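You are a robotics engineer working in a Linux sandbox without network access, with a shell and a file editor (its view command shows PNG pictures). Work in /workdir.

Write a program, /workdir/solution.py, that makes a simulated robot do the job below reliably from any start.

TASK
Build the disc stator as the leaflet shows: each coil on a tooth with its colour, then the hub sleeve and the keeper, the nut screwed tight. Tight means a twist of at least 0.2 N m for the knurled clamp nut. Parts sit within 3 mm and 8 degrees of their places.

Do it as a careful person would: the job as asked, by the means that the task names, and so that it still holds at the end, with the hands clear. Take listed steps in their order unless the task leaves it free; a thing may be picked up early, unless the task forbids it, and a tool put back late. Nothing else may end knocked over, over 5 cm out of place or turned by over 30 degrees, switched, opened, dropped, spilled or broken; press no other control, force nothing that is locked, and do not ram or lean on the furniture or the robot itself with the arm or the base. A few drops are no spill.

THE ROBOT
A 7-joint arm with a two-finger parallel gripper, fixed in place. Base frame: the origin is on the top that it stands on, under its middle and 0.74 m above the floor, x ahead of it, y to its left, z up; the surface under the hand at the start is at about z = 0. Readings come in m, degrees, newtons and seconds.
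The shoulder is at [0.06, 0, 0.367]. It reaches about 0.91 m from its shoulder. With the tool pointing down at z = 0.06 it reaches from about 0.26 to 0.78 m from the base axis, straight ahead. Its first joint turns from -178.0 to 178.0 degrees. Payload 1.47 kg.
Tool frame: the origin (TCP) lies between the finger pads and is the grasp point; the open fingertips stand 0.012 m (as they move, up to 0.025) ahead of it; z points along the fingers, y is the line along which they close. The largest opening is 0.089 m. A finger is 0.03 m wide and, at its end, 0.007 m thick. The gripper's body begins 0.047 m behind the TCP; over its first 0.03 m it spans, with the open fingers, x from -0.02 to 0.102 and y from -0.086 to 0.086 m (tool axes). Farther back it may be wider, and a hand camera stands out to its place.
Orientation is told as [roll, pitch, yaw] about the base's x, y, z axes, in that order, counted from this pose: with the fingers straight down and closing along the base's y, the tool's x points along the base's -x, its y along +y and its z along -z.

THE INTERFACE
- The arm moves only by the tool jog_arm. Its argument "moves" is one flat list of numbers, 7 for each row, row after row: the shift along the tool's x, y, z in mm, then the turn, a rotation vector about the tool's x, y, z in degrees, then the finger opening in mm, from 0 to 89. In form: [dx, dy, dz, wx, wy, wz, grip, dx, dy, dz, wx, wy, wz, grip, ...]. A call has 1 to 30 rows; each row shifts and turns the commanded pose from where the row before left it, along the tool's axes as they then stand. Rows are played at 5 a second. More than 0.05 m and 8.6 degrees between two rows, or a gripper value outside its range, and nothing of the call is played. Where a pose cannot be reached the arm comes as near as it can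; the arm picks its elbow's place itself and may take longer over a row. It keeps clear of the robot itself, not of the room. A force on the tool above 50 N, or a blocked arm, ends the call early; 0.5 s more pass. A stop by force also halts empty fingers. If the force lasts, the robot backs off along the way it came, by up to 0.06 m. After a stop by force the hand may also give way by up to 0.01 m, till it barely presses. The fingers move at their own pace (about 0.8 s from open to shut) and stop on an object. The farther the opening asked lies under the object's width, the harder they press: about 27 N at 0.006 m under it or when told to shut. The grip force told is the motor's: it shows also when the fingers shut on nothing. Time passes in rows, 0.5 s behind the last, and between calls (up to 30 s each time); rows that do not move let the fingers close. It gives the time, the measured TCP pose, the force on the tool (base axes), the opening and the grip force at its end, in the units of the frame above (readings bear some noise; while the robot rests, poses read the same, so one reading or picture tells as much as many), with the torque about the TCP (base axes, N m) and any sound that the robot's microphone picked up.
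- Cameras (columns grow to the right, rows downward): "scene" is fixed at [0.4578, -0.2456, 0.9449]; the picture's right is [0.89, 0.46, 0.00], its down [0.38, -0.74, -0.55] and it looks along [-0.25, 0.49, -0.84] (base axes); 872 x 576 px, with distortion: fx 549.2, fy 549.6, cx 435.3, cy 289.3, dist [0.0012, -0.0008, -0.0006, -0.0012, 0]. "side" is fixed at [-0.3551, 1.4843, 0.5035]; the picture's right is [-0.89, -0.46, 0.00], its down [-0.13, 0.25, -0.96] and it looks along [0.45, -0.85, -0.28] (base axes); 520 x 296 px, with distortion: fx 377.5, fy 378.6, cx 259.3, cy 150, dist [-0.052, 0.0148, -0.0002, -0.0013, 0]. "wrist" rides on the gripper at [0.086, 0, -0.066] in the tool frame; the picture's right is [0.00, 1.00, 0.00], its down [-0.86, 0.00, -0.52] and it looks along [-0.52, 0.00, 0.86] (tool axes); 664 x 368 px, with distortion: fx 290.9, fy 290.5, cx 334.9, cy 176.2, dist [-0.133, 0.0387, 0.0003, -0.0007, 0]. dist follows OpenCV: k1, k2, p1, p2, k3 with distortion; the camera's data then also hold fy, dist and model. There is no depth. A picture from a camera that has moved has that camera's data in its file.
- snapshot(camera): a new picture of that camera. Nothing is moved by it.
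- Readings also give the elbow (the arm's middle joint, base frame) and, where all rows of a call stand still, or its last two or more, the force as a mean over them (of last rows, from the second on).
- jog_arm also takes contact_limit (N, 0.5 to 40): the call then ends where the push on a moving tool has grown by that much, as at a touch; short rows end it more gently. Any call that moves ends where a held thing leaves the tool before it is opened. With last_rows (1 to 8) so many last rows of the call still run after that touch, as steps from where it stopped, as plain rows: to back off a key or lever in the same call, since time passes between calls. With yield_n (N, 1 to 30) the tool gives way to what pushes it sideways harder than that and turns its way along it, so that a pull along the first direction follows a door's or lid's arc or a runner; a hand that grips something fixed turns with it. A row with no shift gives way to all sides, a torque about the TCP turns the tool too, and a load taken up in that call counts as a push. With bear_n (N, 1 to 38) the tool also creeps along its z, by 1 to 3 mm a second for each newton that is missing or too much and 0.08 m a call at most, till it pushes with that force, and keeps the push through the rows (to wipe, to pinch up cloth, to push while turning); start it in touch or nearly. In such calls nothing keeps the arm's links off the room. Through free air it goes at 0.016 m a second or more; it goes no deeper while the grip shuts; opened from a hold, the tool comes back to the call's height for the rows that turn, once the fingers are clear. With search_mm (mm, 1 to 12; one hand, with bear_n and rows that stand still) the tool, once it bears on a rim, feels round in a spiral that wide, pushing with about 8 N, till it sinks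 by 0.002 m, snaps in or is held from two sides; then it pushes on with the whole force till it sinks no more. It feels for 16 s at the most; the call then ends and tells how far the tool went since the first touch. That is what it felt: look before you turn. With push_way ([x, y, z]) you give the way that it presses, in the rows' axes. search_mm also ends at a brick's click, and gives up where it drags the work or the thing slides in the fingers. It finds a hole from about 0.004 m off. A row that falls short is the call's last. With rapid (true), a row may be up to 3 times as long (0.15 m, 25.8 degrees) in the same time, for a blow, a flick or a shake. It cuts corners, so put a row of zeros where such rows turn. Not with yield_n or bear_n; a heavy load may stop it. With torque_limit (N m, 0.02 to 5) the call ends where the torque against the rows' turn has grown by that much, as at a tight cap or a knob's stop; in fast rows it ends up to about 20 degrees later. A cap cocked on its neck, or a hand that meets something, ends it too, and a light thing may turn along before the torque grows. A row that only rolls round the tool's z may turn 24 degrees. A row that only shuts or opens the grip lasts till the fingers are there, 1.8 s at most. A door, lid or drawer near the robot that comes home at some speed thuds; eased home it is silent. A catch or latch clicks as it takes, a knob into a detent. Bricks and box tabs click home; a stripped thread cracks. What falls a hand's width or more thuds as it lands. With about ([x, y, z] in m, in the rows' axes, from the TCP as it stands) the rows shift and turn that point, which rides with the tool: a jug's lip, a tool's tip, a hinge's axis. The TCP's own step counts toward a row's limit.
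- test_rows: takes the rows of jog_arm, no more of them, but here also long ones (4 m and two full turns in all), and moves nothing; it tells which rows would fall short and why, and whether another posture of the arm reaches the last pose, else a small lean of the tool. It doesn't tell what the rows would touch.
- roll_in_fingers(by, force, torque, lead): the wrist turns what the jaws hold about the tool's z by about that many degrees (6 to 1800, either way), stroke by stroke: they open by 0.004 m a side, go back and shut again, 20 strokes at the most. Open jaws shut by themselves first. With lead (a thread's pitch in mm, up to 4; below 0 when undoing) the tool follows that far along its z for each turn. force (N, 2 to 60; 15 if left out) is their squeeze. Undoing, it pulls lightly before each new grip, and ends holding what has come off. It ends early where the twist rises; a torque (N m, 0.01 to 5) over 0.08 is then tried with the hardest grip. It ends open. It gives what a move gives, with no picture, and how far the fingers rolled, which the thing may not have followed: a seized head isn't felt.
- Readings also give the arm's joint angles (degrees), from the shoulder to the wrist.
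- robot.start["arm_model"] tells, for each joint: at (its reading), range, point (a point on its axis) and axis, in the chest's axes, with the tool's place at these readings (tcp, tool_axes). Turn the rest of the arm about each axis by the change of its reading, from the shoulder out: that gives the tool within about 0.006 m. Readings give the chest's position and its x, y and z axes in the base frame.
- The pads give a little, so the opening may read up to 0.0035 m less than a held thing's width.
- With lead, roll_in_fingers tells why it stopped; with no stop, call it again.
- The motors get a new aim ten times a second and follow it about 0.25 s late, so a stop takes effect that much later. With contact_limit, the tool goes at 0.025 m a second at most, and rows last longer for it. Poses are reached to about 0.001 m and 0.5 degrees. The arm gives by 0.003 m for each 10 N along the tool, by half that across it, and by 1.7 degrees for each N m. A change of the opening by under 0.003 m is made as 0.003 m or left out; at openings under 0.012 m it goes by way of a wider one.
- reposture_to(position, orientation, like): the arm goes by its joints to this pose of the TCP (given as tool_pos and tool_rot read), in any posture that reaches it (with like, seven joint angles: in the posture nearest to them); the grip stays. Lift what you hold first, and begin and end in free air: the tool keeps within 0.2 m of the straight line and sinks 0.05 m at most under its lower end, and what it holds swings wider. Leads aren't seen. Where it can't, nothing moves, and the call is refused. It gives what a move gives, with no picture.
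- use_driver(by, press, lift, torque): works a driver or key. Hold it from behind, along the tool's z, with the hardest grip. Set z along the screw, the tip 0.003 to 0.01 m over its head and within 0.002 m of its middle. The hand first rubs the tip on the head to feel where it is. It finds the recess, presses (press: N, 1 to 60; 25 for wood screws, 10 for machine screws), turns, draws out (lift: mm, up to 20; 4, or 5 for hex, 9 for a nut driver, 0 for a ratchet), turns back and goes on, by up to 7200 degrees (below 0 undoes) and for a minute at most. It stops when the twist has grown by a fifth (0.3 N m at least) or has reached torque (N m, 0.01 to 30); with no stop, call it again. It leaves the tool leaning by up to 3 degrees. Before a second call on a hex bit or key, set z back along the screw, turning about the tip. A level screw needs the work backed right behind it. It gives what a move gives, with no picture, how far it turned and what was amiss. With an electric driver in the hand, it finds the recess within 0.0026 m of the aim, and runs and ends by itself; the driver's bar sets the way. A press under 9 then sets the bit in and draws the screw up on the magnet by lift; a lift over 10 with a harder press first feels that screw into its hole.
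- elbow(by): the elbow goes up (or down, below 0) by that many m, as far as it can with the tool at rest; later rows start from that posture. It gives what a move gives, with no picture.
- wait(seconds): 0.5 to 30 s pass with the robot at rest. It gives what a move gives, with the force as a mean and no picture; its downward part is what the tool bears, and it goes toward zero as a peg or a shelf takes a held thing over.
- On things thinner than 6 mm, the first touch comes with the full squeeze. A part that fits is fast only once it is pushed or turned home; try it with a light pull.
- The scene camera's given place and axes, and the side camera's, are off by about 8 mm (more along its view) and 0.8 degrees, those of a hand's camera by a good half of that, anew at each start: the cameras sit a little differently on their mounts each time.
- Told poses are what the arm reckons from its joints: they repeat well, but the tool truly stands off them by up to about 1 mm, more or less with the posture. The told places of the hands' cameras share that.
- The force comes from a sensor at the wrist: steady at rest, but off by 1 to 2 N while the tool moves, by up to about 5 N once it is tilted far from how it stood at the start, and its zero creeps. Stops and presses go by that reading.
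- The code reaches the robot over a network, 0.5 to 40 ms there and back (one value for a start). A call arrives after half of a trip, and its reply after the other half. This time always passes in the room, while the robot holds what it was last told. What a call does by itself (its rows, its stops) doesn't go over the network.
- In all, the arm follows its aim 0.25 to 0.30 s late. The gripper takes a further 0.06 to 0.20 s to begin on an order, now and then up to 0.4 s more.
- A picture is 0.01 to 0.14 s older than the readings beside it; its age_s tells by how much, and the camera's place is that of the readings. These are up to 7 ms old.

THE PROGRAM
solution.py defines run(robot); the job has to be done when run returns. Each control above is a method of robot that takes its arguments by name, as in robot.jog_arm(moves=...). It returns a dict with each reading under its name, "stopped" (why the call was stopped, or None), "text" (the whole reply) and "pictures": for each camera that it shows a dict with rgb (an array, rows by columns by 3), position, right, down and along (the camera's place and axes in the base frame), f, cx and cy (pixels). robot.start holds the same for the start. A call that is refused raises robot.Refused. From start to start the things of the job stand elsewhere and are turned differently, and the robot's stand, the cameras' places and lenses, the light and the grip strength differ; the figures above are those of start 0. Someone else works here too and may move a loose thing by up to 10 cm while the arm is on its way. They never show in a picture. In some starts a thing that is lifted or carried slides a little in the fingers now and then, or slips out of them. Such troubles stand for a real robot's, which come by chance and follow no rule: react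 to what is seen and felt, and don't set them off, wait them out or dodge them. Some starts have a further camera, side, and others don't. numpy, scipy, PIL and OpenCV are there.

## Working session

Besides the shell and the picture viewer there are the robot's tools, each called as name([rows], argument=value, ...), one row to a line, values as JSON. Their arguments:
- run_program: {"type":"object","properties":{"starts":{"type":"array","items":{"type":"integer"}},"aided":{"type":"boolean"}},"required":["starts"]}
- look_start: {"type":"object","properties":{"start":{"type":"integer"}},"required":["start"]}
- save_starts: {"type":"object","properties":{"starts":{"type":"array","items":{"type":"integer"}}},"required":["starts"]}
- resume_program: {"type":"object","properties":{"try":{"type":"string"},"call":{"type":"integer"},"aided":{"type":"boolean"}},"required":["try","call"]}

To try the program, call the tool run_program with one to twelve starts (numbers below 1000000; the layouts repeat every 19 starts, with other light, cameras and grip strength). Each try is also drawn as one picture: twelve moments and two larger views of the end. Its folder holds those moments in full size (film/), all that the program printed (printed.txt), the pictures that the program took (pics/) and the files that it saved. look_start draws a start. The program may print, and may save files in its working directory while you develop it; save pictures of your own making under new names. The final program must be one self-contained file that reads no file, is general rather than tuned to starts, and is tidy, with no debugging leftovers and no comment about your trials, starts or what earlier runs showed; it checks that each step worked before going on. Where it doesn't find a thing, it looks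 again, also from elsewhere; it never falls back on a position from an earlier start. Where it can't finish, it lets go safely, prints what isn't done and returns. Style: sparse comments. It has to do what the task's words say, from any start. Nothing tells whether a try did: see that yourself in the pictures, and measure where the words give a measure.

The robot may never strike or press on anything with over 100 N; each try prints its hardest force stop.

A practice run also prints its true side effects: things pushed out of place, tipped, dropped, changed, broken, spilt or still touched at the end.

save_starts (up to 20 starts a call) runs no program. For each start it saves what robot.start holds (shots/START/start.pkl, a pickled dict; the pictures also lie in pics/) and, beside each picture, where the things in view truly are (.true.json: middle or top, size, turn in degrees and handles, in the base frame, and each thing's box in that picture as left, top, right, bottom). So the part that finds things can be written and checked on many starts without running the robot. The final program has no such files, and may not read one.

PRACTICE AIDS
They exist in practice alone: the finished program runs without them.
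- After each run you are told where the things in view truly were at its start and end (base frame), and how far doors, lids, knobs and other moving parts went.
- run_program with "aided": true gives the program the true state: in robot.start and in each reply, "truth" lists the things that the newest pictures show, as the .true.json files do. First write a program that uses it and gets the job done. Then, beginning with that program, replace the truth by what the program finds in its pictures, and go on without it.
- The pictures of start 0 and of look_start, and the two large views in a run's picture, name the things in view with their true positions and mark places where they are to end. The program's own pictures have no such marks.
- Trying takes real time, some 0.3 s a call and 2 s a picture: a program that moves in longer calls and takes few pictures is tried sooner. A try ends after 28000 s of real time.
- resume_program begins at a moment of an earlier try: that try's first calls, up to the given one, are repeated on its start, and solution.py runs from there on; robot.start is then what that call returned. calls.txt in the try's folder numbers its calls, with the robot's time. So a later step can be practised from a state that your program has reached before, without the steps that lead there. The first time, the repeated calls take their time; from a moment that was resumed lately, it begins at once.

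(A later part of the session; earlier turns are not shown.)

```bash
cd /workdir; cat src/f_job.py | sed -n 420,730p; cat src/g_run.py src/y_drop.py src/z_hook.py
```

```text
                grip = 20 if blocked else min(self.pick_strain(part, grasp, after)[0] for grasp in grasps(kind)[::3])
                total = costs + min(grip, 10 + 10 * blocked) + strains(frame(shift) @ starts)
                options += [(cost, start, shift) for cost, start in zip(total, starts) if np.isfinite(cost)]
        tried = len(self.refused)
        for cost, start, shift in sorted(options, key=lambda option: option[0]):
            if len(self.refused) < tried + 6 and not self.was_refused(start):
                self.refused.append(start)
                if self.travel(raised(start, HOVER), 0.0, [start, frame(shift) @ start]):
                    touched = arm.line(raised(start, -0.002), step=0.004, contact_limit=3)
                    print("> drag", np.round(start[:3, 3], 3), np.round(shift, 3), np.round(np.degrees(polar_of(start)[3:])), "%.1f %.4f" % (cost, arm.pose[2, 3] - start[2, 3]), arm.reply["ft_force"])  # DEV
                    arm.line(frame(shift - (0, 0, 0.001 * bool(touched))) @ arm.pose, step=0.008, contact_limit=10)
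                    arm.line(raised(arm.pose, HOVER))
                    part.pose = frame(shift) @ part.pose
                    self.forget(part)
                    raise Trouble(f"the {kind.name} part offers no grip")
        self.forget(part)
        raise Trouble(f"there is no room to take the {kind.name} part")

    def measure_held(self, view):
        """Finds how the part sits in the fingers, in which it may have slid."""
        def attempt(x, z, spread):
            guess = view.tool @ frame((x, 0, z)) @ self.held
            return fit(view, contours(view, self.kind, guess), guess, spread)

        found = attempt(0, 0, GRIPPED)
        print("  held q %.2f" % found.quality, end="")  # DEV
        if found.quality < 0.65:
            slid = max((attempt(x, z, SLID) for x in (0, -0.005, 0.005) for z in (0.001, 0.006)), key=lambda f: f.quality)
            found = slid if slid.quality > found.quality + 0.15 else found
            print("/%.2f" % slid.quality, end="")  # DEV
        print(np.round(as_six(inverse(view.tool @ self.held) @ found.pose) * ([1000] * 3 + [57.3] * 3), 1), end="")  # DEV
        if found.quality > 0.45:
            self.held = inverse(view.tool) @ found.pose
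        view.hidden.append(place(view.tool @ self.held, outline(self.kind)))

    def measure_disc(self, view):
        """Brings the disc's pose up to date; tells whether it shows about where it was."""
        disc = self.room.disc
        found = fit_disc(view, disc, SETTLED)
        print(" disc q %.2f" % found.quality, np.round(as_six(inverse(disc) @ found.pose) * ([1000] * 3 + [57.3] * 3), 1)[[0, 1, 2, 5]])  # DEV
        if found.quality < 0.6 or apart(found.pose, disc) > 0.006:
            return False
        self.room.disc = flat(*found.pose[:2, 3], yaw_of(found.pose))
        return True

    def find_disc_again(self):
        old = self.room.disc
        for distance, twist in ((0.22, None), (0.30, 0.0), (0.25, rad(90)), (0.25, rad(-90))):
            view = self.look_at(old[:3, 3] + (0, 0, TOOTH_TOP), distance, twist)
            found = find_disc(view, old, 0.14) if view else Fit(old)
            if found.quality > 0.45:
                pose = same_turn(flat(*found.pose[:2, 3], yaw_of(found.pose)), old)
                turns = [pose @ flat(0, 0, angle) for angle in wrap(TOOTH_ANGLES)]
                self.room.disc = max(turns, key=lambda disc: self.likeness(view, disc) - 0.01 * abs(yaw_of(inverse(old) @ disc)))
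                return
        raise Trouble("the disc is not in sight")

    def likeness(self, view, disc):
        """How well the dots and the coils fitted so far agree with the disc standing so."""
        score = sum(COLOURS[i] == colour for i, colour in zip(dot_colours(view, disc).argmax(1), self.teeth))
        for kind, slot in self.room.fitted[:9]:
            rim = view.project(place(self.room.seat(kind, slot, disc), coil_edge(COIL_RIM / 2, kind.height)[0]))
            score += np.median(view.strength(kind.name, view.sample(view.rgb, rim))) > 0.1
        return score

    def aim(self, slot, above):
        """The tool pose that holds the part level, this far above its seat."""
        return raised(self.room.seat(self.kind, slot), above) @ inverse(self.held)

    def insert(self, slot):
        arm, kind = self.arm, self.kind
        entry = self.entry(kind) - kind.seat
        final = entry - 0.003 if kind is NUT else self.let_go_height(kind, self.grasp)
        for sought in (False, True):
            if (self.put_strain(kind, self.grasp, slot) == np.inf
                    or not self.travel(self.aim(slot, entry + 0.012), then=[self.aim(slot, final)])):
                self.refused.append(self.aim(slot, final))
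                raise Trouble("the arm cannot get to the disc that way")
            if self.measure() or sought:
                break
            self.find_disc_again()
        for offset in [(0, 0), (0, 0), (1.5, 0), (-1.5, 0), (0, 1.5), (0, -1.5)]:
            shift = frame((*np.multiply(offset, 0.001), 0))
            arm.line(shift @ self.aim(slot, entry + 0.005))
            self.check_grip()
            stopped = arm.line(shift @ self.aim(slot, final - 0.0005), step=0.004, contact_limit=5)
            self.check_grip()
            print("  in h %.1f" % (((arm.pose @ self.held)[2, 3] - kind.seat) * 1000), np.round(1000 * (inverse(self.room.seat(kind, slot)) @ arm.pose @ self.held)[:2, 3], 1), arm.reply["ft_force"], bool(stopped))  # DEV
            if self.has_taken() if kind is NUT else not stopped or self.is_on() or self.feel_in():
                return
            arm.line(self.aim(slot, entry + 0.012))
            self.check_grip()
            self.measure()
        raise Trouble(f"the {kind.name} part does not go on")

    def measure(self):
        view = self.look()
        self.measure_held(view)
        return self.measure_disc(view)

    def is_on(self):
        return (self.arm.pose @ self.held)[2, 3] < self.entry(self.kind) - 0.0048

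    def feel_in(self):
        """Lets a part that rests on its tooth or stud feel round until it sinks."""
        arm = self.arm
        arm.read(self.robot.jog_arm(moves=arm.rows([arm.pose] * 3, arm.opening), bear_n=7, search_mm=3,
                                    push_way=(-arm.pose[2, :3]).tolist()))
        self.check_grip()
        print("  felt h %.1f" % (((arm.pose @ self.held)[2, 3] - self.kind.seat) * 1000), arm.reply["ft_force"], (arm.reply["stopped"] or "")[:50], arm.reply["time_s"])  # DEV
        return self.is_on()

    def has_taken(self):
        """Turns the nut a little, pressed on the stud, and tells whether it then withstands a light pull."""
        arm = self.arm
        arm.screw(0.0015, rad(40))
        pressed = arm.reply["ft_force"][2]  # DEV
        arm.screw(-0.0035, 0.0)
        print("  pull", pressed, arm.reply["ft_force"][2])  # DEV
        self.check_grip()
        return arm.reply["ft_force"][2] < -4.0

    def let_go(self, gap, rise):
        arm = self.arm
        self.kind = self.held = None
        arm.grip(arm.width + gap)
        arm.line(raised(arm.pose, rise))

    def confirm(self, kind, slot):
        """Checks that a part that was let go lies on its seat; in doubt, presses it down and feels its height."""
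        arm, seat, view = self.arm, self.room.seat(kind, slot), self.look()
        found = fit(view, contours(view, kind, seat), seat, SEATED)
        error = inverse(seat) @ found.pose
        print("  seated q %.2f" % found.quality, np.round(as_six(error) * ([1000] * 3 + [57.3] * 3), 1))  # DEV
        if found.quality > 0.55 and error[2, 3] < 0.002 and tilt_of(error) < rad(4):
            return
        opening = kind.width - 0.010
        top = frame((0, 0, kind.height + tip_ahead(opening)))
        poses = [top @ frame(rotation=grasp.pose[:3, :3]) for grasp in grasps(kind) if grasp.plain]
        for pose in sorted((seat @ pose for pose in poses), key=lambda pose: abs(polar_of(pose)[3] - polar_of(arm.pose)[3])):
            above = raised(pose, self.entry(kind) + 0.03 - kind.seat - kind.height)
            if abs(polar_of(pose)[3]) < MAX_TWIST and self.travel(above, opening, [pose]):
                touched = arm.line(raised(pose, -0.005), step=0.004, contact_limit=8)
                height = arm.pose[2, 3] - pose[2, 3]
                print("  pressed %.1f" % (1000 * height), bool(touched))  # DEV
                arm.line(above)
                if touched and height < 0.002:
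                    return
                self.leads.append(seat[:2, 3])
                raise Trouble(f"the {kind.name} part is not on its seat")

    def set_aside(self, wanted):
        """Sets the held part down on a free spot, if it can upright and ready for the wanted grasp."""
        arm, room, kind, grasp = self.arm, self.room, self.kind, self.grasp
        space = room.open_table()[::4, ::4]
        spots, space = room.cells[::4, ::4][space > 0.03], space[space > 0.03]
        reach = norm(spots - SHOULDER[:2], axis=1)
        for part in room.parts:
            space = np.minimum(space, norm(spots - part.pose[:2, 3], axis=1) - part.kind.radius)
        costs = (norm(spots - arm.pose[:2, 3], axis=1) + norm(spots - room.disc[:2, 3], axis=1)
                 + 15 * np.maximum(0.05 + kind.radius - space, 0) + 5 * np.maximum(abs(reach - 0.45) - 0.12, 0))
        rest = frame(rotation=(arm.pose @ self.held)[:3, :3] if grasp.crosswise else None)
        rest = raised(rest, -place(rest, outline(kind))[:, 2].min())
        options = []
        for i in np.argsort(costs)[:60:6]:
            for yaw in rad(np.arange(0, 360, 30)):
                pose = flat(*spots[i], yaw) @ rest
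                cost = self.pick_strain(None, grasp, pose)[0]
                if kind.coil and not grasp.crosswise:
                    cost += self.pick_strain(None, wanted, pose)[0]
                twist = abs(polar_of(pose @ grasp.pose)[3] - polar_of(arm.pose)[3])
                if np.isfinite(cost):
                    options.append((costs[i] + cost + 0.2 * twist, pose))
        for _, pose in sorted(options, key=lambda option: option[0])[:8]:
            if self.travel(raised(pose, LIFT) @ inverse(self.held), then=[pose @ inverse(self.held)]):
                if shows_top(arm.pose, Part(kind, arm.pose @ self.held, fallen=grasp.crosswise)):
                    self.measure_held(self.look())
                arm.line(raised(pose, 0.008) @ inverse(self.held))
                arm.line(raised(pose, -0.002) @ inverse(self.held), step=0.003, contact_limit=4)
                self.check_grip()
                self.let_go(GAP, LIFT)
                room.parts.append(Part(kind, pose, staged=True))
                if grasp.crosswise:
                    self.forget(room.parts[-1])
                return
        raise Trouble("there is no free spot on the table")

    def fit_part(self, kind):
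        """Takes a part of this kind, a fallen one first, and fits it or sets it down for a better grip."""
        parts = [part for part in self.room.parts if part.kind is kind]
        parts = [part for part in parts if part.fallen] or parts
        puts = self.plan_puts(kind)
        wanted = min(puts, key=lambda grasp: puts[grasp][0])
        if puts[wanted][0] == np.inf:
            self.refused.clear()
            raise Trouble(f"there is no room to fit a {kind.name} part")
        plan = self.plan_pick(parts, puts)
        if not plan and parts[0].fallen and kind is not KEEPER:
            parts[0].pose = parts[0].pose @ frame((0, 0, kind.height), FLIP)
            plan = self.plan_pick(parts, puts)
        part, grasp, opening, slot = plan or self.shift(parts[0])
        self.pick(part, grasp, opening)
        if slot is None:
            self.set_aside(wanted)
            return
        self.insert(slot)
        if kind is NUT:
            self.let_go(0.012, 0.0)
        else:
            self.let_go(0.008, self.entry(kind) + 0.025 - kind.seat)
            self.confirm(kind, slot)
        self.room.fitted.append((kind, slot))

    def screw(self):
        """Runs the nut down, then tightens it with the hardest grip until it stands a twist of over 0.2 N m."""
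        arm, opening = self.arm, NUT.width + 0.012
        home = polar_of(self.room.seat(NUT, 0.0) @ grasps(NUT)[0].pose) + (0, 0, 0.002, 0, 0, 0)
        arm.opening = opening
        for first, last in rad([(-88, 88), (-88, 0), (0, 88), (-40, 40), (-88, -40), (40, 88)]):
            start = np.r_[home[:3], first, 0, 0]
            poses = sweep(start, np.r_[home[:3], last, 0, 0], angle=rad(20))
            if self.room.clearance(poses, hand(opening), disc=None).min() > 0.005 and not arm.shortfall(poses, opening):
                break
        limits, stage, turned = (0.15, 0.32, 0.32, 0.27, 0.24, 0.21), 0, 0.0
        while turned < rad(3600):
            arm.swing(start)
            arm.grip(0.0)
            if abs(arm.width - NUT.width) > 0.004:
                arm.grip(opening)
                raise Trouble("the nut is not between the fingers")
            print("  grip", arm.reply["grip_force"], arm.reply["ft_force"], end="")  # DEV
            angle, step = (min(last - first, rad(80)), rad(3)) if stage else (last - first, rad(8))
            stopped = arm.screw(0.0 if stage else NUT_PITCH * angle / (2 * np.pi), angle, step, torque_limit=limits[stage])
            print(" limit", limits[stage], "%.0f" % np.degrees(polar_of(arm.pose)[3]), arm.reply["ft_force"], arm.reply["moment"][2], (stopped or "")[:50])  # DEV
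            arm.grip(opening)
            firm = "torque" in (stopped or "")
            if firm and stage >= 3:
                return
            stage = (stage + 1) % len(limits) if firm or stage else 0
            turned += angle
        raise Trouble("the nut is not tight")

    # ------------------------------------------------------------ the whole

    def prepare(self):
        self.arm.unfold()
        self.scan()
        self.survey()
        self.persist(self.calibrate, lambda: self.survey(rad(17)), 3)
        self.redraw()
        self.take_stock(self.views)
        print([(p.kind.name[:3], round(float(p.score), 2)) for p in self.room.parts], self.room.leaflet is not None)  # DEV

    def persist(self, step, remedy, tries):
        for left in reversed(range(tries)):
            try:
                return step()
            except (Trouble, self.robot.Refused) as trouble:
                print("  TROUBLE", trouble, self.arm.reply["time_s"])  # DEV
                if not left or isinstance(trouble, Lost):
                    raise
                remedy()

    def recover(self):
        """Empties the hand after a mishap."""
        if self.room.leaflet is None:
            self.room.find_leaflet()
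        if self.kind is not None:
            self.persist(lambda: self.kind is None or self.set_aside(self.grasp), lambda: None, 3)

    def add(self, kind):
        count = self.left(kind)
        for _ in range(5):
            if self.missing(kind):
                self.search(kind)
            if self.left(kind) == count:
                self.fit_part(kind)
            if self.left(kind) < count:
                return
        raise Trouble(f"no grip on the {kind.name} part serves to fit it")

    def build(self):
        self.prepare()
        for kind in KINDS:
            for _ in range(kind.count):
                self.persist(lambda: self.add(kind), self.recover, 10)
        self.persist(self.screw, self.recover, 2)

    def withdraw(self):
        """Sets down what is still held and takes the hand clear."""
        arm = self.arm
        if self.kind is not None:
            arm.line(raised(arm.pose, -(arm.pose @ self.held)[2, 3]), step=0.004, contact_limit=4)
            self.let_go(0.008, LIFT)
        for rise in (0.12, 0.08, 0.04):
            poses = [raised(arm.pose, rise * share) for share in (0.5, 1.0)]
            if self.room.clearance(poses, hand(arm.width), disc=None).min() > 0.003:
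                arm.line(poses[-1])
                break


def same_turn(pose, disc):
    """The disc pose turned by whole teeth so that it comes nearest to an earlier one."""
    teeth = np.round(wrap(yaw_of(disc) - yaw_of(pose)) / TOOTH_ANGLES[1])
    return pose @ flat(0, 0, teeth * TOOTH_ANGLES[1])


def run(robot):
    job = Job(robot)
    try:
        job.build()
    except (Trouble, robot.Refused) as trouble:
        left = [f"{job.left(kind)} x {kind.name}" for kind in KINDS if job.left(kind)]
        print(f"Stopped: {trouble}. Not done: {', '.join(left + ['tightening the nut'])}.")
    else:
        print("The stator is built and the nut is tight.")
    job.withdraw()


_rng = np.random.default_rng()
import os as _os, re as _re
_m = _re.search(r"start(\d+)", _os.getcwd()); _S = int(_m.group(1)) if _m else -1
_P = {"coil": 0.08, "other": 0.9} if _S >= 1000 else {"coil": 0, "other": 0}
_dropped = {}
_insert, _swing = Job.insert, Arm.swing
def _insert2(self, slot):
    key = len(self.room.fitted)
    self.arm._drop = (self, _rng.uniform(0.0, 0.10)) if _rng.random() < _P["coil" if self.kind.coil else "other"] and _dropped.get(key, 0) < (1 if self.kind.coil else 2) else None
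    try: return _insert(self, slot)
    finally: self.arm._drop = None
def _swing2(self, polar):
    if getattr(self, "_drop", None):
        job, r = self._drop
        r = max(r, 0.065) if job.kind.coil else r
        poses = sweep(polar_of(self.pose), polar)[1:]
        near = [i for i, p in enumerate(poses) if apart(p, job.room.disc) < r + 0.005]
        if near:
            self._drop = None; _dropped[len(job.room.fitted)] = _dropped.get(len(job.room.fitted), 0) + 1
            i = near[0]
            rows = self.rows([self.pose, *poses[:i + 2]], self.opening)
            for k in range(i, len(rows) // 7): rows[7 * k + 6] = 1000 * self.width + 12
            rows += [0, 0, 0, 0, 0, 0, 1000 * self.width + 12] * 2
            self.read(self.robot.jog_arm(moves=rows)); self.grip(self.opening)
            t = [(x["centre"], x["tilt"]) for x in self.robot.snapshot(camera="scene").get("truth", []) if job.kind.name in x["name"]]
            print("> DROP", job.kind.name, "r %.3f" % apart(self.pose, job.room.disc), [x for x in t if 3 < x[1] < 177 or x[0][2] > 0.024][:2], self.reply["time_s"])
            return "dropped"
    return _swing(self, polar)
Job.insert, Arm.swing = _insert2, _swing2


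import pickle as _pickle, time as _time
_JOBS = []
_init = Job.__init__
def _init2(self, robot): _JOBS.append(self); self.kind = self.held = None; _init(self, robot)
Job.__init__ = _init2
class _Recorder:
    def __init__(s, robot):
        s._r = robot; s.Refused = robot.Refused; s.start = robot.start; s._f = open('log.pkl', 'wb'); s._save('start', {}, robot.start)
    def _save(s, name, k, d):
        d = dict(d)
        if _JOBS: j = _JOBS[-1]; d['_state'] = (j.kind and j.kind.name, j.held, j.room.disc, j.camera.error)
        if d.get('pictures'):
            d['pictures'] = {c: {**p, 'rgb': cv2.imencode('.png', np.asarray(p['rgb']))[1]} for c, p in d['pictures'].items()}
        _pickle.dump((name, k, d), s._f); s._f.flush()
    def __getattr__(s, name):
        def call(**k):
            try: d = getattr(s._r, name)(**k)
            except s.Refused as e:
                s._save(name, k, {'refused': str(e)}); raise
            s._save(name, k, d); return d
        return call
_run = run
_out = open('dev.txt', 'w'); _print = print
def print(*a, **k):
    _print(*a, file=_out, flush=True, **k)
    if a and isinstance(a[0], str) and a[0].startswith(('Stopped', 'The st', 'real', '>')): _print(*a)
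def run(robot):
    import os; print('cwd', os.getcwd())
    t = _time.time(); c = _time.process_time()
    try: _run(_Recorder(robot))
    finally: print('real %.0f s, cpu %.0f s' % (_time.time() - t, _time.process_time() - c))
```

```bash
cd /workdir; ls -la runs | tail -12; for r in runs/024*; do echo == $r; ls $r; tail -5 $r/printed.txt; done
```

```text
drwxr-xr-x  4 agent agent 4096 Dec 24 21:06 023_start1007
drwxr-xr-x  4 agent agent 4096 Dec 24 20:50 023_start1008
drwxr-xr-x  4 agent agent 4096 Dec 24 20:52 023_start1010
drwxr-xr-x  4 agent agent 4096 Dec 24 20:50 023_start1012
drwxr-xr-x  4 agent agent 4096 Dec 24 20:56 023_start143
drwxr-xr-x  4 agent agent 4096 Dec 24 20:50 023_start147
drwxr-xr-x  4 agent agent 4096 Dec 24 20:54 023_start148
drwxr-xr-x  4 agent agent 4096 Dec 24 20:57 023_start154
drwxr-xr-x  4 agent agent 4096 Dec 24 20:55 023_start165
drwxr-xr-x  4 agent agent 4096 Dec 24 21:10 024_start12
drwxr-xr-x  4 agent agent 4096 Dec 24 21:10 024_start147
drwxr-xr-x  4 agent agent 4096 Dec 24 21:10 024_start8
== runs/024_start12
calls.txt
dev.txt
film
film.png
log.pkl
pics
printed.txt
solution.py
> roll [0.515 0.015 0.379] [-27.   0.  -0.] [-111, 10, 117, 113, -10, 72, -19] [0.094, -0.0421, 0.6599]  3.8
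> elbow [0.515 0.015 0.38 ] [-27.   0.  -0.] [-111, 10, 117, 113, -10, 72, -19] [0.0931, -0.0429, 0.6599]  4.6
> roll [0.515 0.015 0.38 ] [-8. -0. -0.] [-115, 9, 120, 113, -8, 72, -1] [0.093, -0.0361, 0.6609]  5.5
> elbow [0.515 0.015 0.38 ] [-8. -0. -0.] [-115, 9, 120, 113, -8, 72, -1] [0.093, -0.0361, 0.6609]  6.4
real 3 s, cpu 0 s
== runs/024_start147
calls.txt
dev.txt
film
film.png
log.pkl
pics
printed.txt
solution.py
> roll [ 0.482 -0.032  0.379] [-33.  -0.  -0.] [-125, 19, 128, 119, -16, 73, -20] [0.0579, -0.076, 0.655]  3.7
> elbow [ 0.482 -0.032  0.38 ] [-34.  -0.  -0.] [-138, 15, 138, 119, -10, 72, -25] [0.0562, -0.0499, 0.6599]  4.8
> roll [ 0.482 -0.032  0.38 ] [-9.  0. -0.] [-143, 14, 142, 119, -9, 72, -1] [0.0569, -0.0428, 0.662]  5.7
> elbow [ 0.482 -0.032  0.38 ] [-9.  0. -0.] [-142, 14, 142, 119, -9, 72, -1] [0.056, -0.0428, 0.6608]  6.6
real 4 s, cpu 0 s
== runs/024_start8
calls.txt
dev.txt
film
film.png
log.pkl
pics
printed.txt
solution.py
> roll [ 0.46  -0.049  0.38 ] [37. -0.  0.] [-67, -25, 51, 122, 20, 75, 19] [0.062, 0.1011, 0.6471]  3.7
> elbow [ 0.46  -0.048  0.38 ] [37. -0.  0.] [-35, -16, 25, 123, 7, 72, 31] [0.0439, 0.0381, 0.6619]  5.0
> roll [ 0.46  -0.048  0.38 ] [ 6. -0.  0.] [-31, -15, 21, 123, 6, 72, 1] [0.0429, 0.032, 0.6619]  6.2
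> elbow [ 0.46  -0.048  0.38 ] [ 6. -0.  0.] [-31, -15, 21, 123, 6, 72, 1] [0.0429, 0.032, 0.6619]  7.0
real 4 s, cpu 0 s
```

```bash
cd /workdir; cat src/d_room.py src/e_grasp.py
```

```text
# ---------------------------------------------------------------- the room

class Room:
    """Free space as the pictures have proved it; whatever is unproved counts as an obstacle."""
    CELL, CORNER, SIZE = 0.005, np.array([-0.7, -1.0]), (360, 400)
    LEVELS = (0.0, 0.03, 0.06, 0.12, 0.20, 0.30)

    def __init__(self):
        self.cells = np.moveaxis(np.indices(self.SIZE), 0, -1) * self.CELL + self.CORNER
        self.free = np.zeros((len(self.LEVELS), *self.SIZE), bool)
        self.table = np.zeros(self.SIZE, bool)
        self.gaps = None
        self.leaflet = None
        self.disc = None
        self.parts = []
        self.fitted = []

    def carve(self, view):
        bright = cv2.blur(view.rgb[..., 1], (5, 5)) > 0.65 * view.camera.table[1]
        layers = np.dstack([view.bare(), bright]).astype(np.float32)
        distance = norm(self.cells - view.pose[:2, 3], axis=2)
        for level, z in enumerate(self.LEVELS):
            if z < view.pose[2, 3] - 0.08:
                seen = view.sample(layers, view.project(np.dstack([self.cells, np.full(self.SIZE, z)]))) > 0.9
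                seen &= distance[..., None] < 2.2 * (view.pose[2, 3] - z)
                self.free[level:] |= seen[..., 0]
                self.table |= seen.all(2) & (level == 0)
        self.gaps = None

    def index(self, points):
        cell = np.round((points[..., :2] - self.CORNER) / self.CELL).astype(int)
        return np.clip(cell[..., 0], 0, self.SIZE[0] - 1), np.clip(cell[..., 1], 0, self.SIZE[1] - 1)

    def find_leaflet(self):
        """Finds the leaflet's foot: a straight edge of its width with bare table ahead and at both ends."""
        table = self.free[0].astype(np.float32)
        half = LEAFLET_WIDTH / 2
        spots = np.moveaxis(np.indices((340, 340)), 0, -1) * self.CELL - 0.85

        def mean(total, u0, u1, v0, v1):
            u0, u1, v0, v1 = (60 + int(round(value / self.CELL)) for value in (u0, u1, v0, v1))
            box = [total[u:u + 340, v:v + 340] for u in (u0, u1) for v in (v0, v1)]
            return (box[0] - box[1] - box[2] + box[3]) / ((u1 - u0) * (v1 - v0))

        best = 0.0
        for yaw in rad(np.arange(-180, 180, 2.0)):
            world = spots @ turn((0, 0, yaw))[:2, :2].T + (0.2, 0.0)
            total = cv2.integral(np.pad(table[self.index(world)], 60))
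            ahead = mean(total, -0.015, 0, -half, half)
            foot = 1 - mean(total, 0, 0.015, -half, half)
            body = 1 - mean(total, 0.015, LEAFLET_RIDGE, -half, half)
            ends = [mean(total, 0, 0.02, v, v + 0.05) for v in (-half - 0.05, half)]
            score = ahead * foot * body ** 2 * np.minimum(*ends) ** 0.3 * (ends[0] + ends[1]) ** 0.1
            if score.max() > max(best, 0.62):
                best = score.max()
                spot = world[np.unravel_index(score.argmax(), score.shape)]
                self.leaflet = flat(*spot, yaw) @ frame((-self.CELL / 2, -self.CELL / 2, 0))
        self.gaps = None
        return best

    def leaflet_distance(self, points):
        u, v, z = np.moveaxis(place(inverse(self.leaflet), points), -1, 0)
        face = (LEAFLET_RIDGE * z - LEAFLET_TOP * u) / np.hypot(LEAFLET_RIDGE, LEAFLET_TOP)
        return np.maximum.reduce([face, abs(v) - LEAFLET_WIDTH / 2, u - LEAFLET_DEPTH, z - LEAFLET_TOP])

    def excuse(self, pose, radius):
        """Takes a known thing out of the map, as it has a model of its own."""
        self.free[:, norm(self.cells - pose[:2, 3], axis=2) < radius] = True
        self.gaps = None

    def measure_gaps(self):
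        known = ((self.cells > PLATE[0, :2] - 0.025) & (self.cells < PLATE[1, :2] + 0.025)).all(2)
        if self.leaflet is not None:
            known |= self.leaflet_distance(np.dstack([self.cells, np.zeros(self.SIZE)])) < 0.02
        self.gaps = []
        for z, free in zip(self.LEVELS, self.free):
            speck = np.ones((3, 3) if z < 0.1 else (13, 13), np.uint8)
            blocked = cv2.morphologyEx((~free & ~known).astype(np.uint8), cv2.MORPH_OPEN, speck)
            self.gaps.append(cv2.distanceTransform(1 - blocked, cv2.DIST_L2, 5) * self.CELL)

    def fixed_distance(self, points):
        """Distance to the leaflet and to all that is not known to be free."""
        if self.gaps is None:
            self.measure_gaps()
        cell, z = self.index(points), points[:, 2]
        distances = [np.maximum(gap[cell], z - top) for gap, top in zip(self.gaps, self.LEVELS[1:] + (9.0,))]
        if self.leaflet is not None:
            distances.append(self.leaflet_distance(points) - 0.003)
        return np.minimum.reduce(distances)

    def distance(self, points, disc="rough", skip=None):
        """Distance to everything, with the disc as a "rough" drum, "fine" with all that is on it, or left out."""
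        distance = self.fixed_distance(points)
        outside = np.maximum(PLATE[0] - points, points - PLATE[1])
        distance = np.minimum(distance, norm(np.maximum(outside, 0), axis=1) + np.minimum(outside.max(1), 0))
        pillars = list(PILLARS)
        if disc == "rough" and self.disc is not None:
            x, y = self.disc[:2, 3]
            pillars += [(x, y, DISC_RADIUS, TOOTH_TOP), (x, y, 0.018, STUD_TOP)]
        elif disc == "fine":
            distance = np.minimum(distance, self.stator_distance(points))
        for x, y, radius, top in pillars:
            aside = np.hypot(points[:, 0] - x, points[:, 1] - y) - radius
            distance = np.minimum(distance, np.maximum(aside, points[:, 2] - top))
        return np.minimum(distance, parts_distance([part for part in self.parts if part is not skip], points))

    def seated(self):
        return [Part(kind, self.seat(kind, slot)) for kind, slot in self.fitted]

    def stator_distance(self, points):
        return np.minimum(disc_distance(self.disc, points), parts_distance(self.seated(), points))

    def lookalikes(self):
        """The known things as (looks, points), which a fallen part must not be taken for."""
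        known = [(MISLEADS[part.kind.name], place(part.pose, outline(part.kind))) for part in self.parts + self.seated()]
        known += [((*COLOURS, "nut"), place(self.disc, dot + ring(DOT_RADIUS + 0.001))) for dot in DOTS]
        return known

    @staticmethod
    def hidden(tool, points):
        """The share of these points that the robot's plate hides from the wrist camera."""
        rays = np.linspace(points, place(tool, CAMERA[None]), 30)
        return ((rays > PLATE[0]) & (rays < PLATE[1])).all(2).any(0).mean()

    def seat(self, kind, slot, disc=None):
        """Where a part belongs; slot is the tooth for a coil and a free angle for the others."""
        disc = self.disc if disc is None else disc
        if kind.coil:
            return disc @ flat(0, 0, TOOTH_ANGLES[slot]) @ flat(TOOTH_CIRCLE, 0, 0, kind.seat)
        return disc @ flat(0, 0, slot, kind.seat)

    def tabletop(self):
        """1 for each cell of the table, also under the disc and under small things."""
        table = self.table | (norm(self.cells - self.disc[:2, 3], axis=2) < DISC_RADIUS + 0.02)
        return cv2.morphologyEx(table.astype(np.uint8), cv2.MORPH_CLOSE, np.ones((21, 21), np.uint8))

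    def open_table(self):
        """For each cell, how far it is from there to the nearest thing or edge of the table."""
        table = self.tabletop()
        space = cv2.distanceTransform(table, cv2.DIST_L2, 5) * self.CELL
        spots = self.cells[table > 0]
        things = [self.distance(np.c_[spots, np.full(len(spots), z)]) for z in (0.01, 0.09)]
        things[1] = np.where(things[1] < 0.02, 0.0, np.inf)
        space[table > 0] = np.minimum.reduce([space[table > 0] - 0.02, *things])
        return space

    def clearance(self, poses, points, **options):
        """For each tool pose, the least room around the given tool points and the arm; -1 if out of reach."""
        poses = np.reshape(poses, (-1, 4, 4))
        balls, span = arm_balls(poses)
        hand = self.distance(place(poses, points).reshape(-1, 3), **options).reshape(len(poses), -1).min(1)
        arm = self.fixed_distance(balls.reshape(-1, 3)).reshape(len(poses), -1).min(1) - 0.05
        return np.where((span > 0.135) & (span < 0.644), np.minimum(hand, arm), -1.0)

    def route(self, start, goal, points, carrying=False):
        """The cheapest chain of polar poses from start to goal with room to spare, or None.

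        A part is carried low and over bare table as far as that can be done."""
        ends = self.clearance(pose_at([start, goal]), points)
        nodes, margins = [start, goal], list(np.minimum(0.015, ends - 0.002))
        for end in (start, goal):
            for height in {end[2], *(z for z in (0.075, 0.11, 0.16, 0.38) if z > end[2] + 0.01)}:
                for reach in {end[1], end[1] + 0.05, max(end[1] - 0.08, 0.2), 0.2, 0.3, 0.42}:
                    nodes += [np.r_[end[0], reach, height, end[3:]], np.r_[end[0], reach, height, 0, 0, 0]]
                for shift in (-0.07, 0.07):
                    nodes.append(np.r_[end[0] + shift / end[1], end[1], height, end[3] + shift / end[1], end[4:]])
            nodes += [polar_of(pose_at(end)[0] @ frame((0, 0, -back))) for back in (0.05, 0.12)]
            for spot in place(self.disc, ring(DISC_RADIUS + 0.06, 0.0, 12)) if carrying else ():
                nodes += [np.r_[polar_of(frame(spot))[:2], height, end[3:]] for height in (start[2], goal[2] + 0.005)]
        room = self.clearance(pose_at(nodes[2:]), points)
        nodes = np.array(nodes[:2] + [node for node, free in zip(nodes[2:], room) if free > 0.009])
        margins += list(np.minimum(0.015, room[room > 0.009] - 0.002))

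        first, change = nodes[:, None], nodes[None] - nodes[:, None]
        middle = first + change / 2
        length = norm([change[..., 0] * middle[..., 1], change[..., 1], change[..., 2]], axis=0)
        plain = length + 0.2 * (abs(change[..., 0] - change[..., 3]) + norm(change[..., 4:], axis=2)) + 0.1
        cost = plain.copy()
        if carrying:
            bearing, reach = (first[..., i] + np.linspace(0.03, 0.97, 16)[:, None, None] * change[..., i] for i in (0, 1))
            below = np.stack([SHOULDER[0] + reach * np.cos(bearing), reach * np.sin(bearing)], -1)
            risk = np.clip(1.3 - self.open_table() / 0.035, 0, 1)[self.index(below)].mean(0)
            cost += length * (12 * np.maximum(middle[..., 2] - 0.05, 0) + 8 * risk)

        queue, done = [(0.0, 0.0, (0,))], set()
        while queue:
            _, spent, chain = heapq.heappop(queue)
            last = chain[-1]
            if last in done:
                continue
            if len(chain) > 1:
                room = self.clearance(sweep(nodes[chain[-2]], nodes[last], 0.015, rad(8)), points)
                if room.min() < min(margins[chain[-2]], margins[last]):
                    continue
            if last == 1:
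                return nodes[list(chain[1:])]
            done.add(last)
            for other in set(range(len(nodes))) - done:
                total = spent + cost[last, other]
                if len(chain) < 6 or other == 1:
                    heapq.heappush(queue, (total + (other != 1) * 1.3 * plain[other, 1], total, chain + (other,)))
        return None


# ---------------------------------------------------------------- grasps

@dataclass(frozen=True, eq=False)
class Grasp:
    pose: np.ndarray  # the tool in the part's frame
    width: float
    awkward: float

    @property
    def plain(self):
        return self.awkward == 0

    @property
    def crosswise(self):
        """Whether the hand is square to the part's axis, so that it cannot stand the part up."""
        return tilt_of(self.pose) > rad(80)


@lru_cache(maxsize=None)
def grasps(kind):
    """Ways to take a standing part. A coil goes by its parallel sides, or by a slanted side and a corner."""
    if kind.coil:
        axes = [(0.0, (0.0, 0.0), kind.width)]
        axes += [(side * rad(110), (0.0064, -side * 0.003), 0.047) for side in (1, -1)]
    else:
        axes = [(angle, (0.0, 0.0), kind.width) for angle in rad(np.arange(0, 180, 15))]
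    result = []
    for axis, middle, width in axes:
        for heading in (axis + np.pi / 2, axis - np.pi / 2):
            for pitch in rad([0, 8, -8, 16, -16, 24, -24, 32, -32, 40, -40]):
                rotation = turn((0, 0, heading)) @ FLIP @ turn((0, pitch, 0))
                lowest = 0.005 if kind is NUT else 0.006 if kind is KEEPER else 0.008 - 0.004 * abs(pitch)
                position = np.r_[middle, 0.0] - 0.011 * rotation[:, 2]
                position[2] = lowest + tip_ahead(width) * np.cos(pitch) + 0.015 * abs(np.sin(pitch))
                result.append(Grasp(frame(position, rotation), width, 0.7 * (width != kind.width) + 2.0 * abs(pitch)))
    return result


@lru_cache(maxsize=None)
def tight_grasps(kind):
    """Further ways to take a part where there is little room: from any side, off centre, high up or crosswise."""
    points = outline(kind) if kind.coil else ring(kind.width / 2, 0.0, 24)
    result = []
    for heading in rad(np.arange(0, 360, 15)):
        along, across = (points @ turn((0, 0, heading))).T[:2]
        width, middle = np.ptp(across), (across.max() + across.min()) / 2
        ends = np.mean([along[side * across > (side * across).max() - 0.001].mean() for side in (1, -1)])
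        for pitch, aside, high in product(rad([0, 20, -20, 35, -35, 48, -48, 90, -90]),
                                          (0, 0.006, -0.006, 0.011, -0.011), (False, True)):
            rotation = turn((0, 0, heading)) @ FLIP @ turn((0, pitch, 0))
            touch = turn((0, 0, heading)) @ (ends, middle, kind.height - (0.004 if high else 0.009))
            pose = frame(touch - rotation @ (aside, 0, tip_ahead(width) - 0.004), rotation)
            grasp = Grasp(pose, width, 1.3 + 60 * (width - kind.width) + abs(pitch) + 50 * abs(aside) + 0.4 * high)
            if place(pose, hand(width))[:, 2].min() > 0.004 or grasp.crosswise and kind is not KEEPER and not high:
                result.append(grasp)
    return result


def hand(opening, kind=None, held=None):
    """Points of the hand and, if given, of the part that it holds."""
    points = hand_points(round(1000 * opening))
    return points if kind is None else np.vstack([points, place(held, outline(kind))])


def tips_at(point, rotations):
    """Tool poses with the lowest corner or edge of the shut fingertips at this point."""
    corners = np.array([(x, y, tip_ahead(0.0)) for x in (-0.015, 0.015) for y in (-0.008, 0.008)])
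    poses = []
    for rotation in rotations:
        turned = corners @ rotation.T
        poses.append(frame(point - turned[turned[:, 2] < turned[:, 2].min() + 1e-4].mean(0), rotation))
    return np.array(poses)


def strokes(part):
    """Ways to shift a part with the shut fingertips, as (tool poses to start from, shifts to choose from).

    A coil on its side is pushed over; anything else is drawn along by its hole."""
    body = place(part.pose, outline(part.kind))
    top = np.r_[body.mean(0)[:2], body[:, 2].max() - 0.007]
    if part.kind.coil and tilt_of(part.pose) > rad(60):
        axis = part.pose[:3, 2] * (1, 1, 0) / norm(part.pose[:2, 2])
        for way in (axis, -axis):
            facing = turn((0, 0, np.arctan2(way[1], way[0])))
            rotations = [facing @ turn((0, lean, 0)) @ turn((0, 0, side)) @ FLIP
                         for lean in rad([0, -15, -30, -45]) for side in rad([90, -90])]
            yield tips_at(top - 0.027 * way, rotations), [0.052 * way]
    else:
        rotations = [turn((0, 0, heading)) @ turn((0, lean, 0)) @ turn((0, 0, roll)) @ FLIP
                     for heading in rad(np.arange(0, 360, 15)) for lean in rad([22, 30, 38, 48])
                     for roll in rad(np.arange(0, 360, 15)) if abs(np.sin(2 * roll)) > 0.1]
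        yield tips_at(top, rotations), ring(0.08)


def shows_top(tool, part):
    """Whether from this tool pose the wrist camera sees a standing part's top well."""
    sight = tool[:3, :3] @ CAMERA + tool[:3, 3] - part.pose[:3, 3] - (0, 0, part.kind.height)
    return (not part.fallen and sight[2] > 0.4 * norm(sight[:2])
            and Room.hidden(tool, place(part.pose, outline(part.kind))) < 0.2)


def strain(pose, room):
    """What speaks against a tool pose that has this much room; infinite if it cannot be used."""
    twist = abs(polar_of(pose)[3])
    if room < 0.001 or twist > MAX_TWIST:
        return np.inf
    span = arm_balls(pose[None])[1][0]
    return 120 * max(0.012 - room, 0) + 1000 * max(0.003 - room, 0) + 0.1 * twist + 1.5 * max(twist - rad(120), 0) + 60 * max(span - 0.63, 0) + 20 * max(0.18 - span, 0)
```

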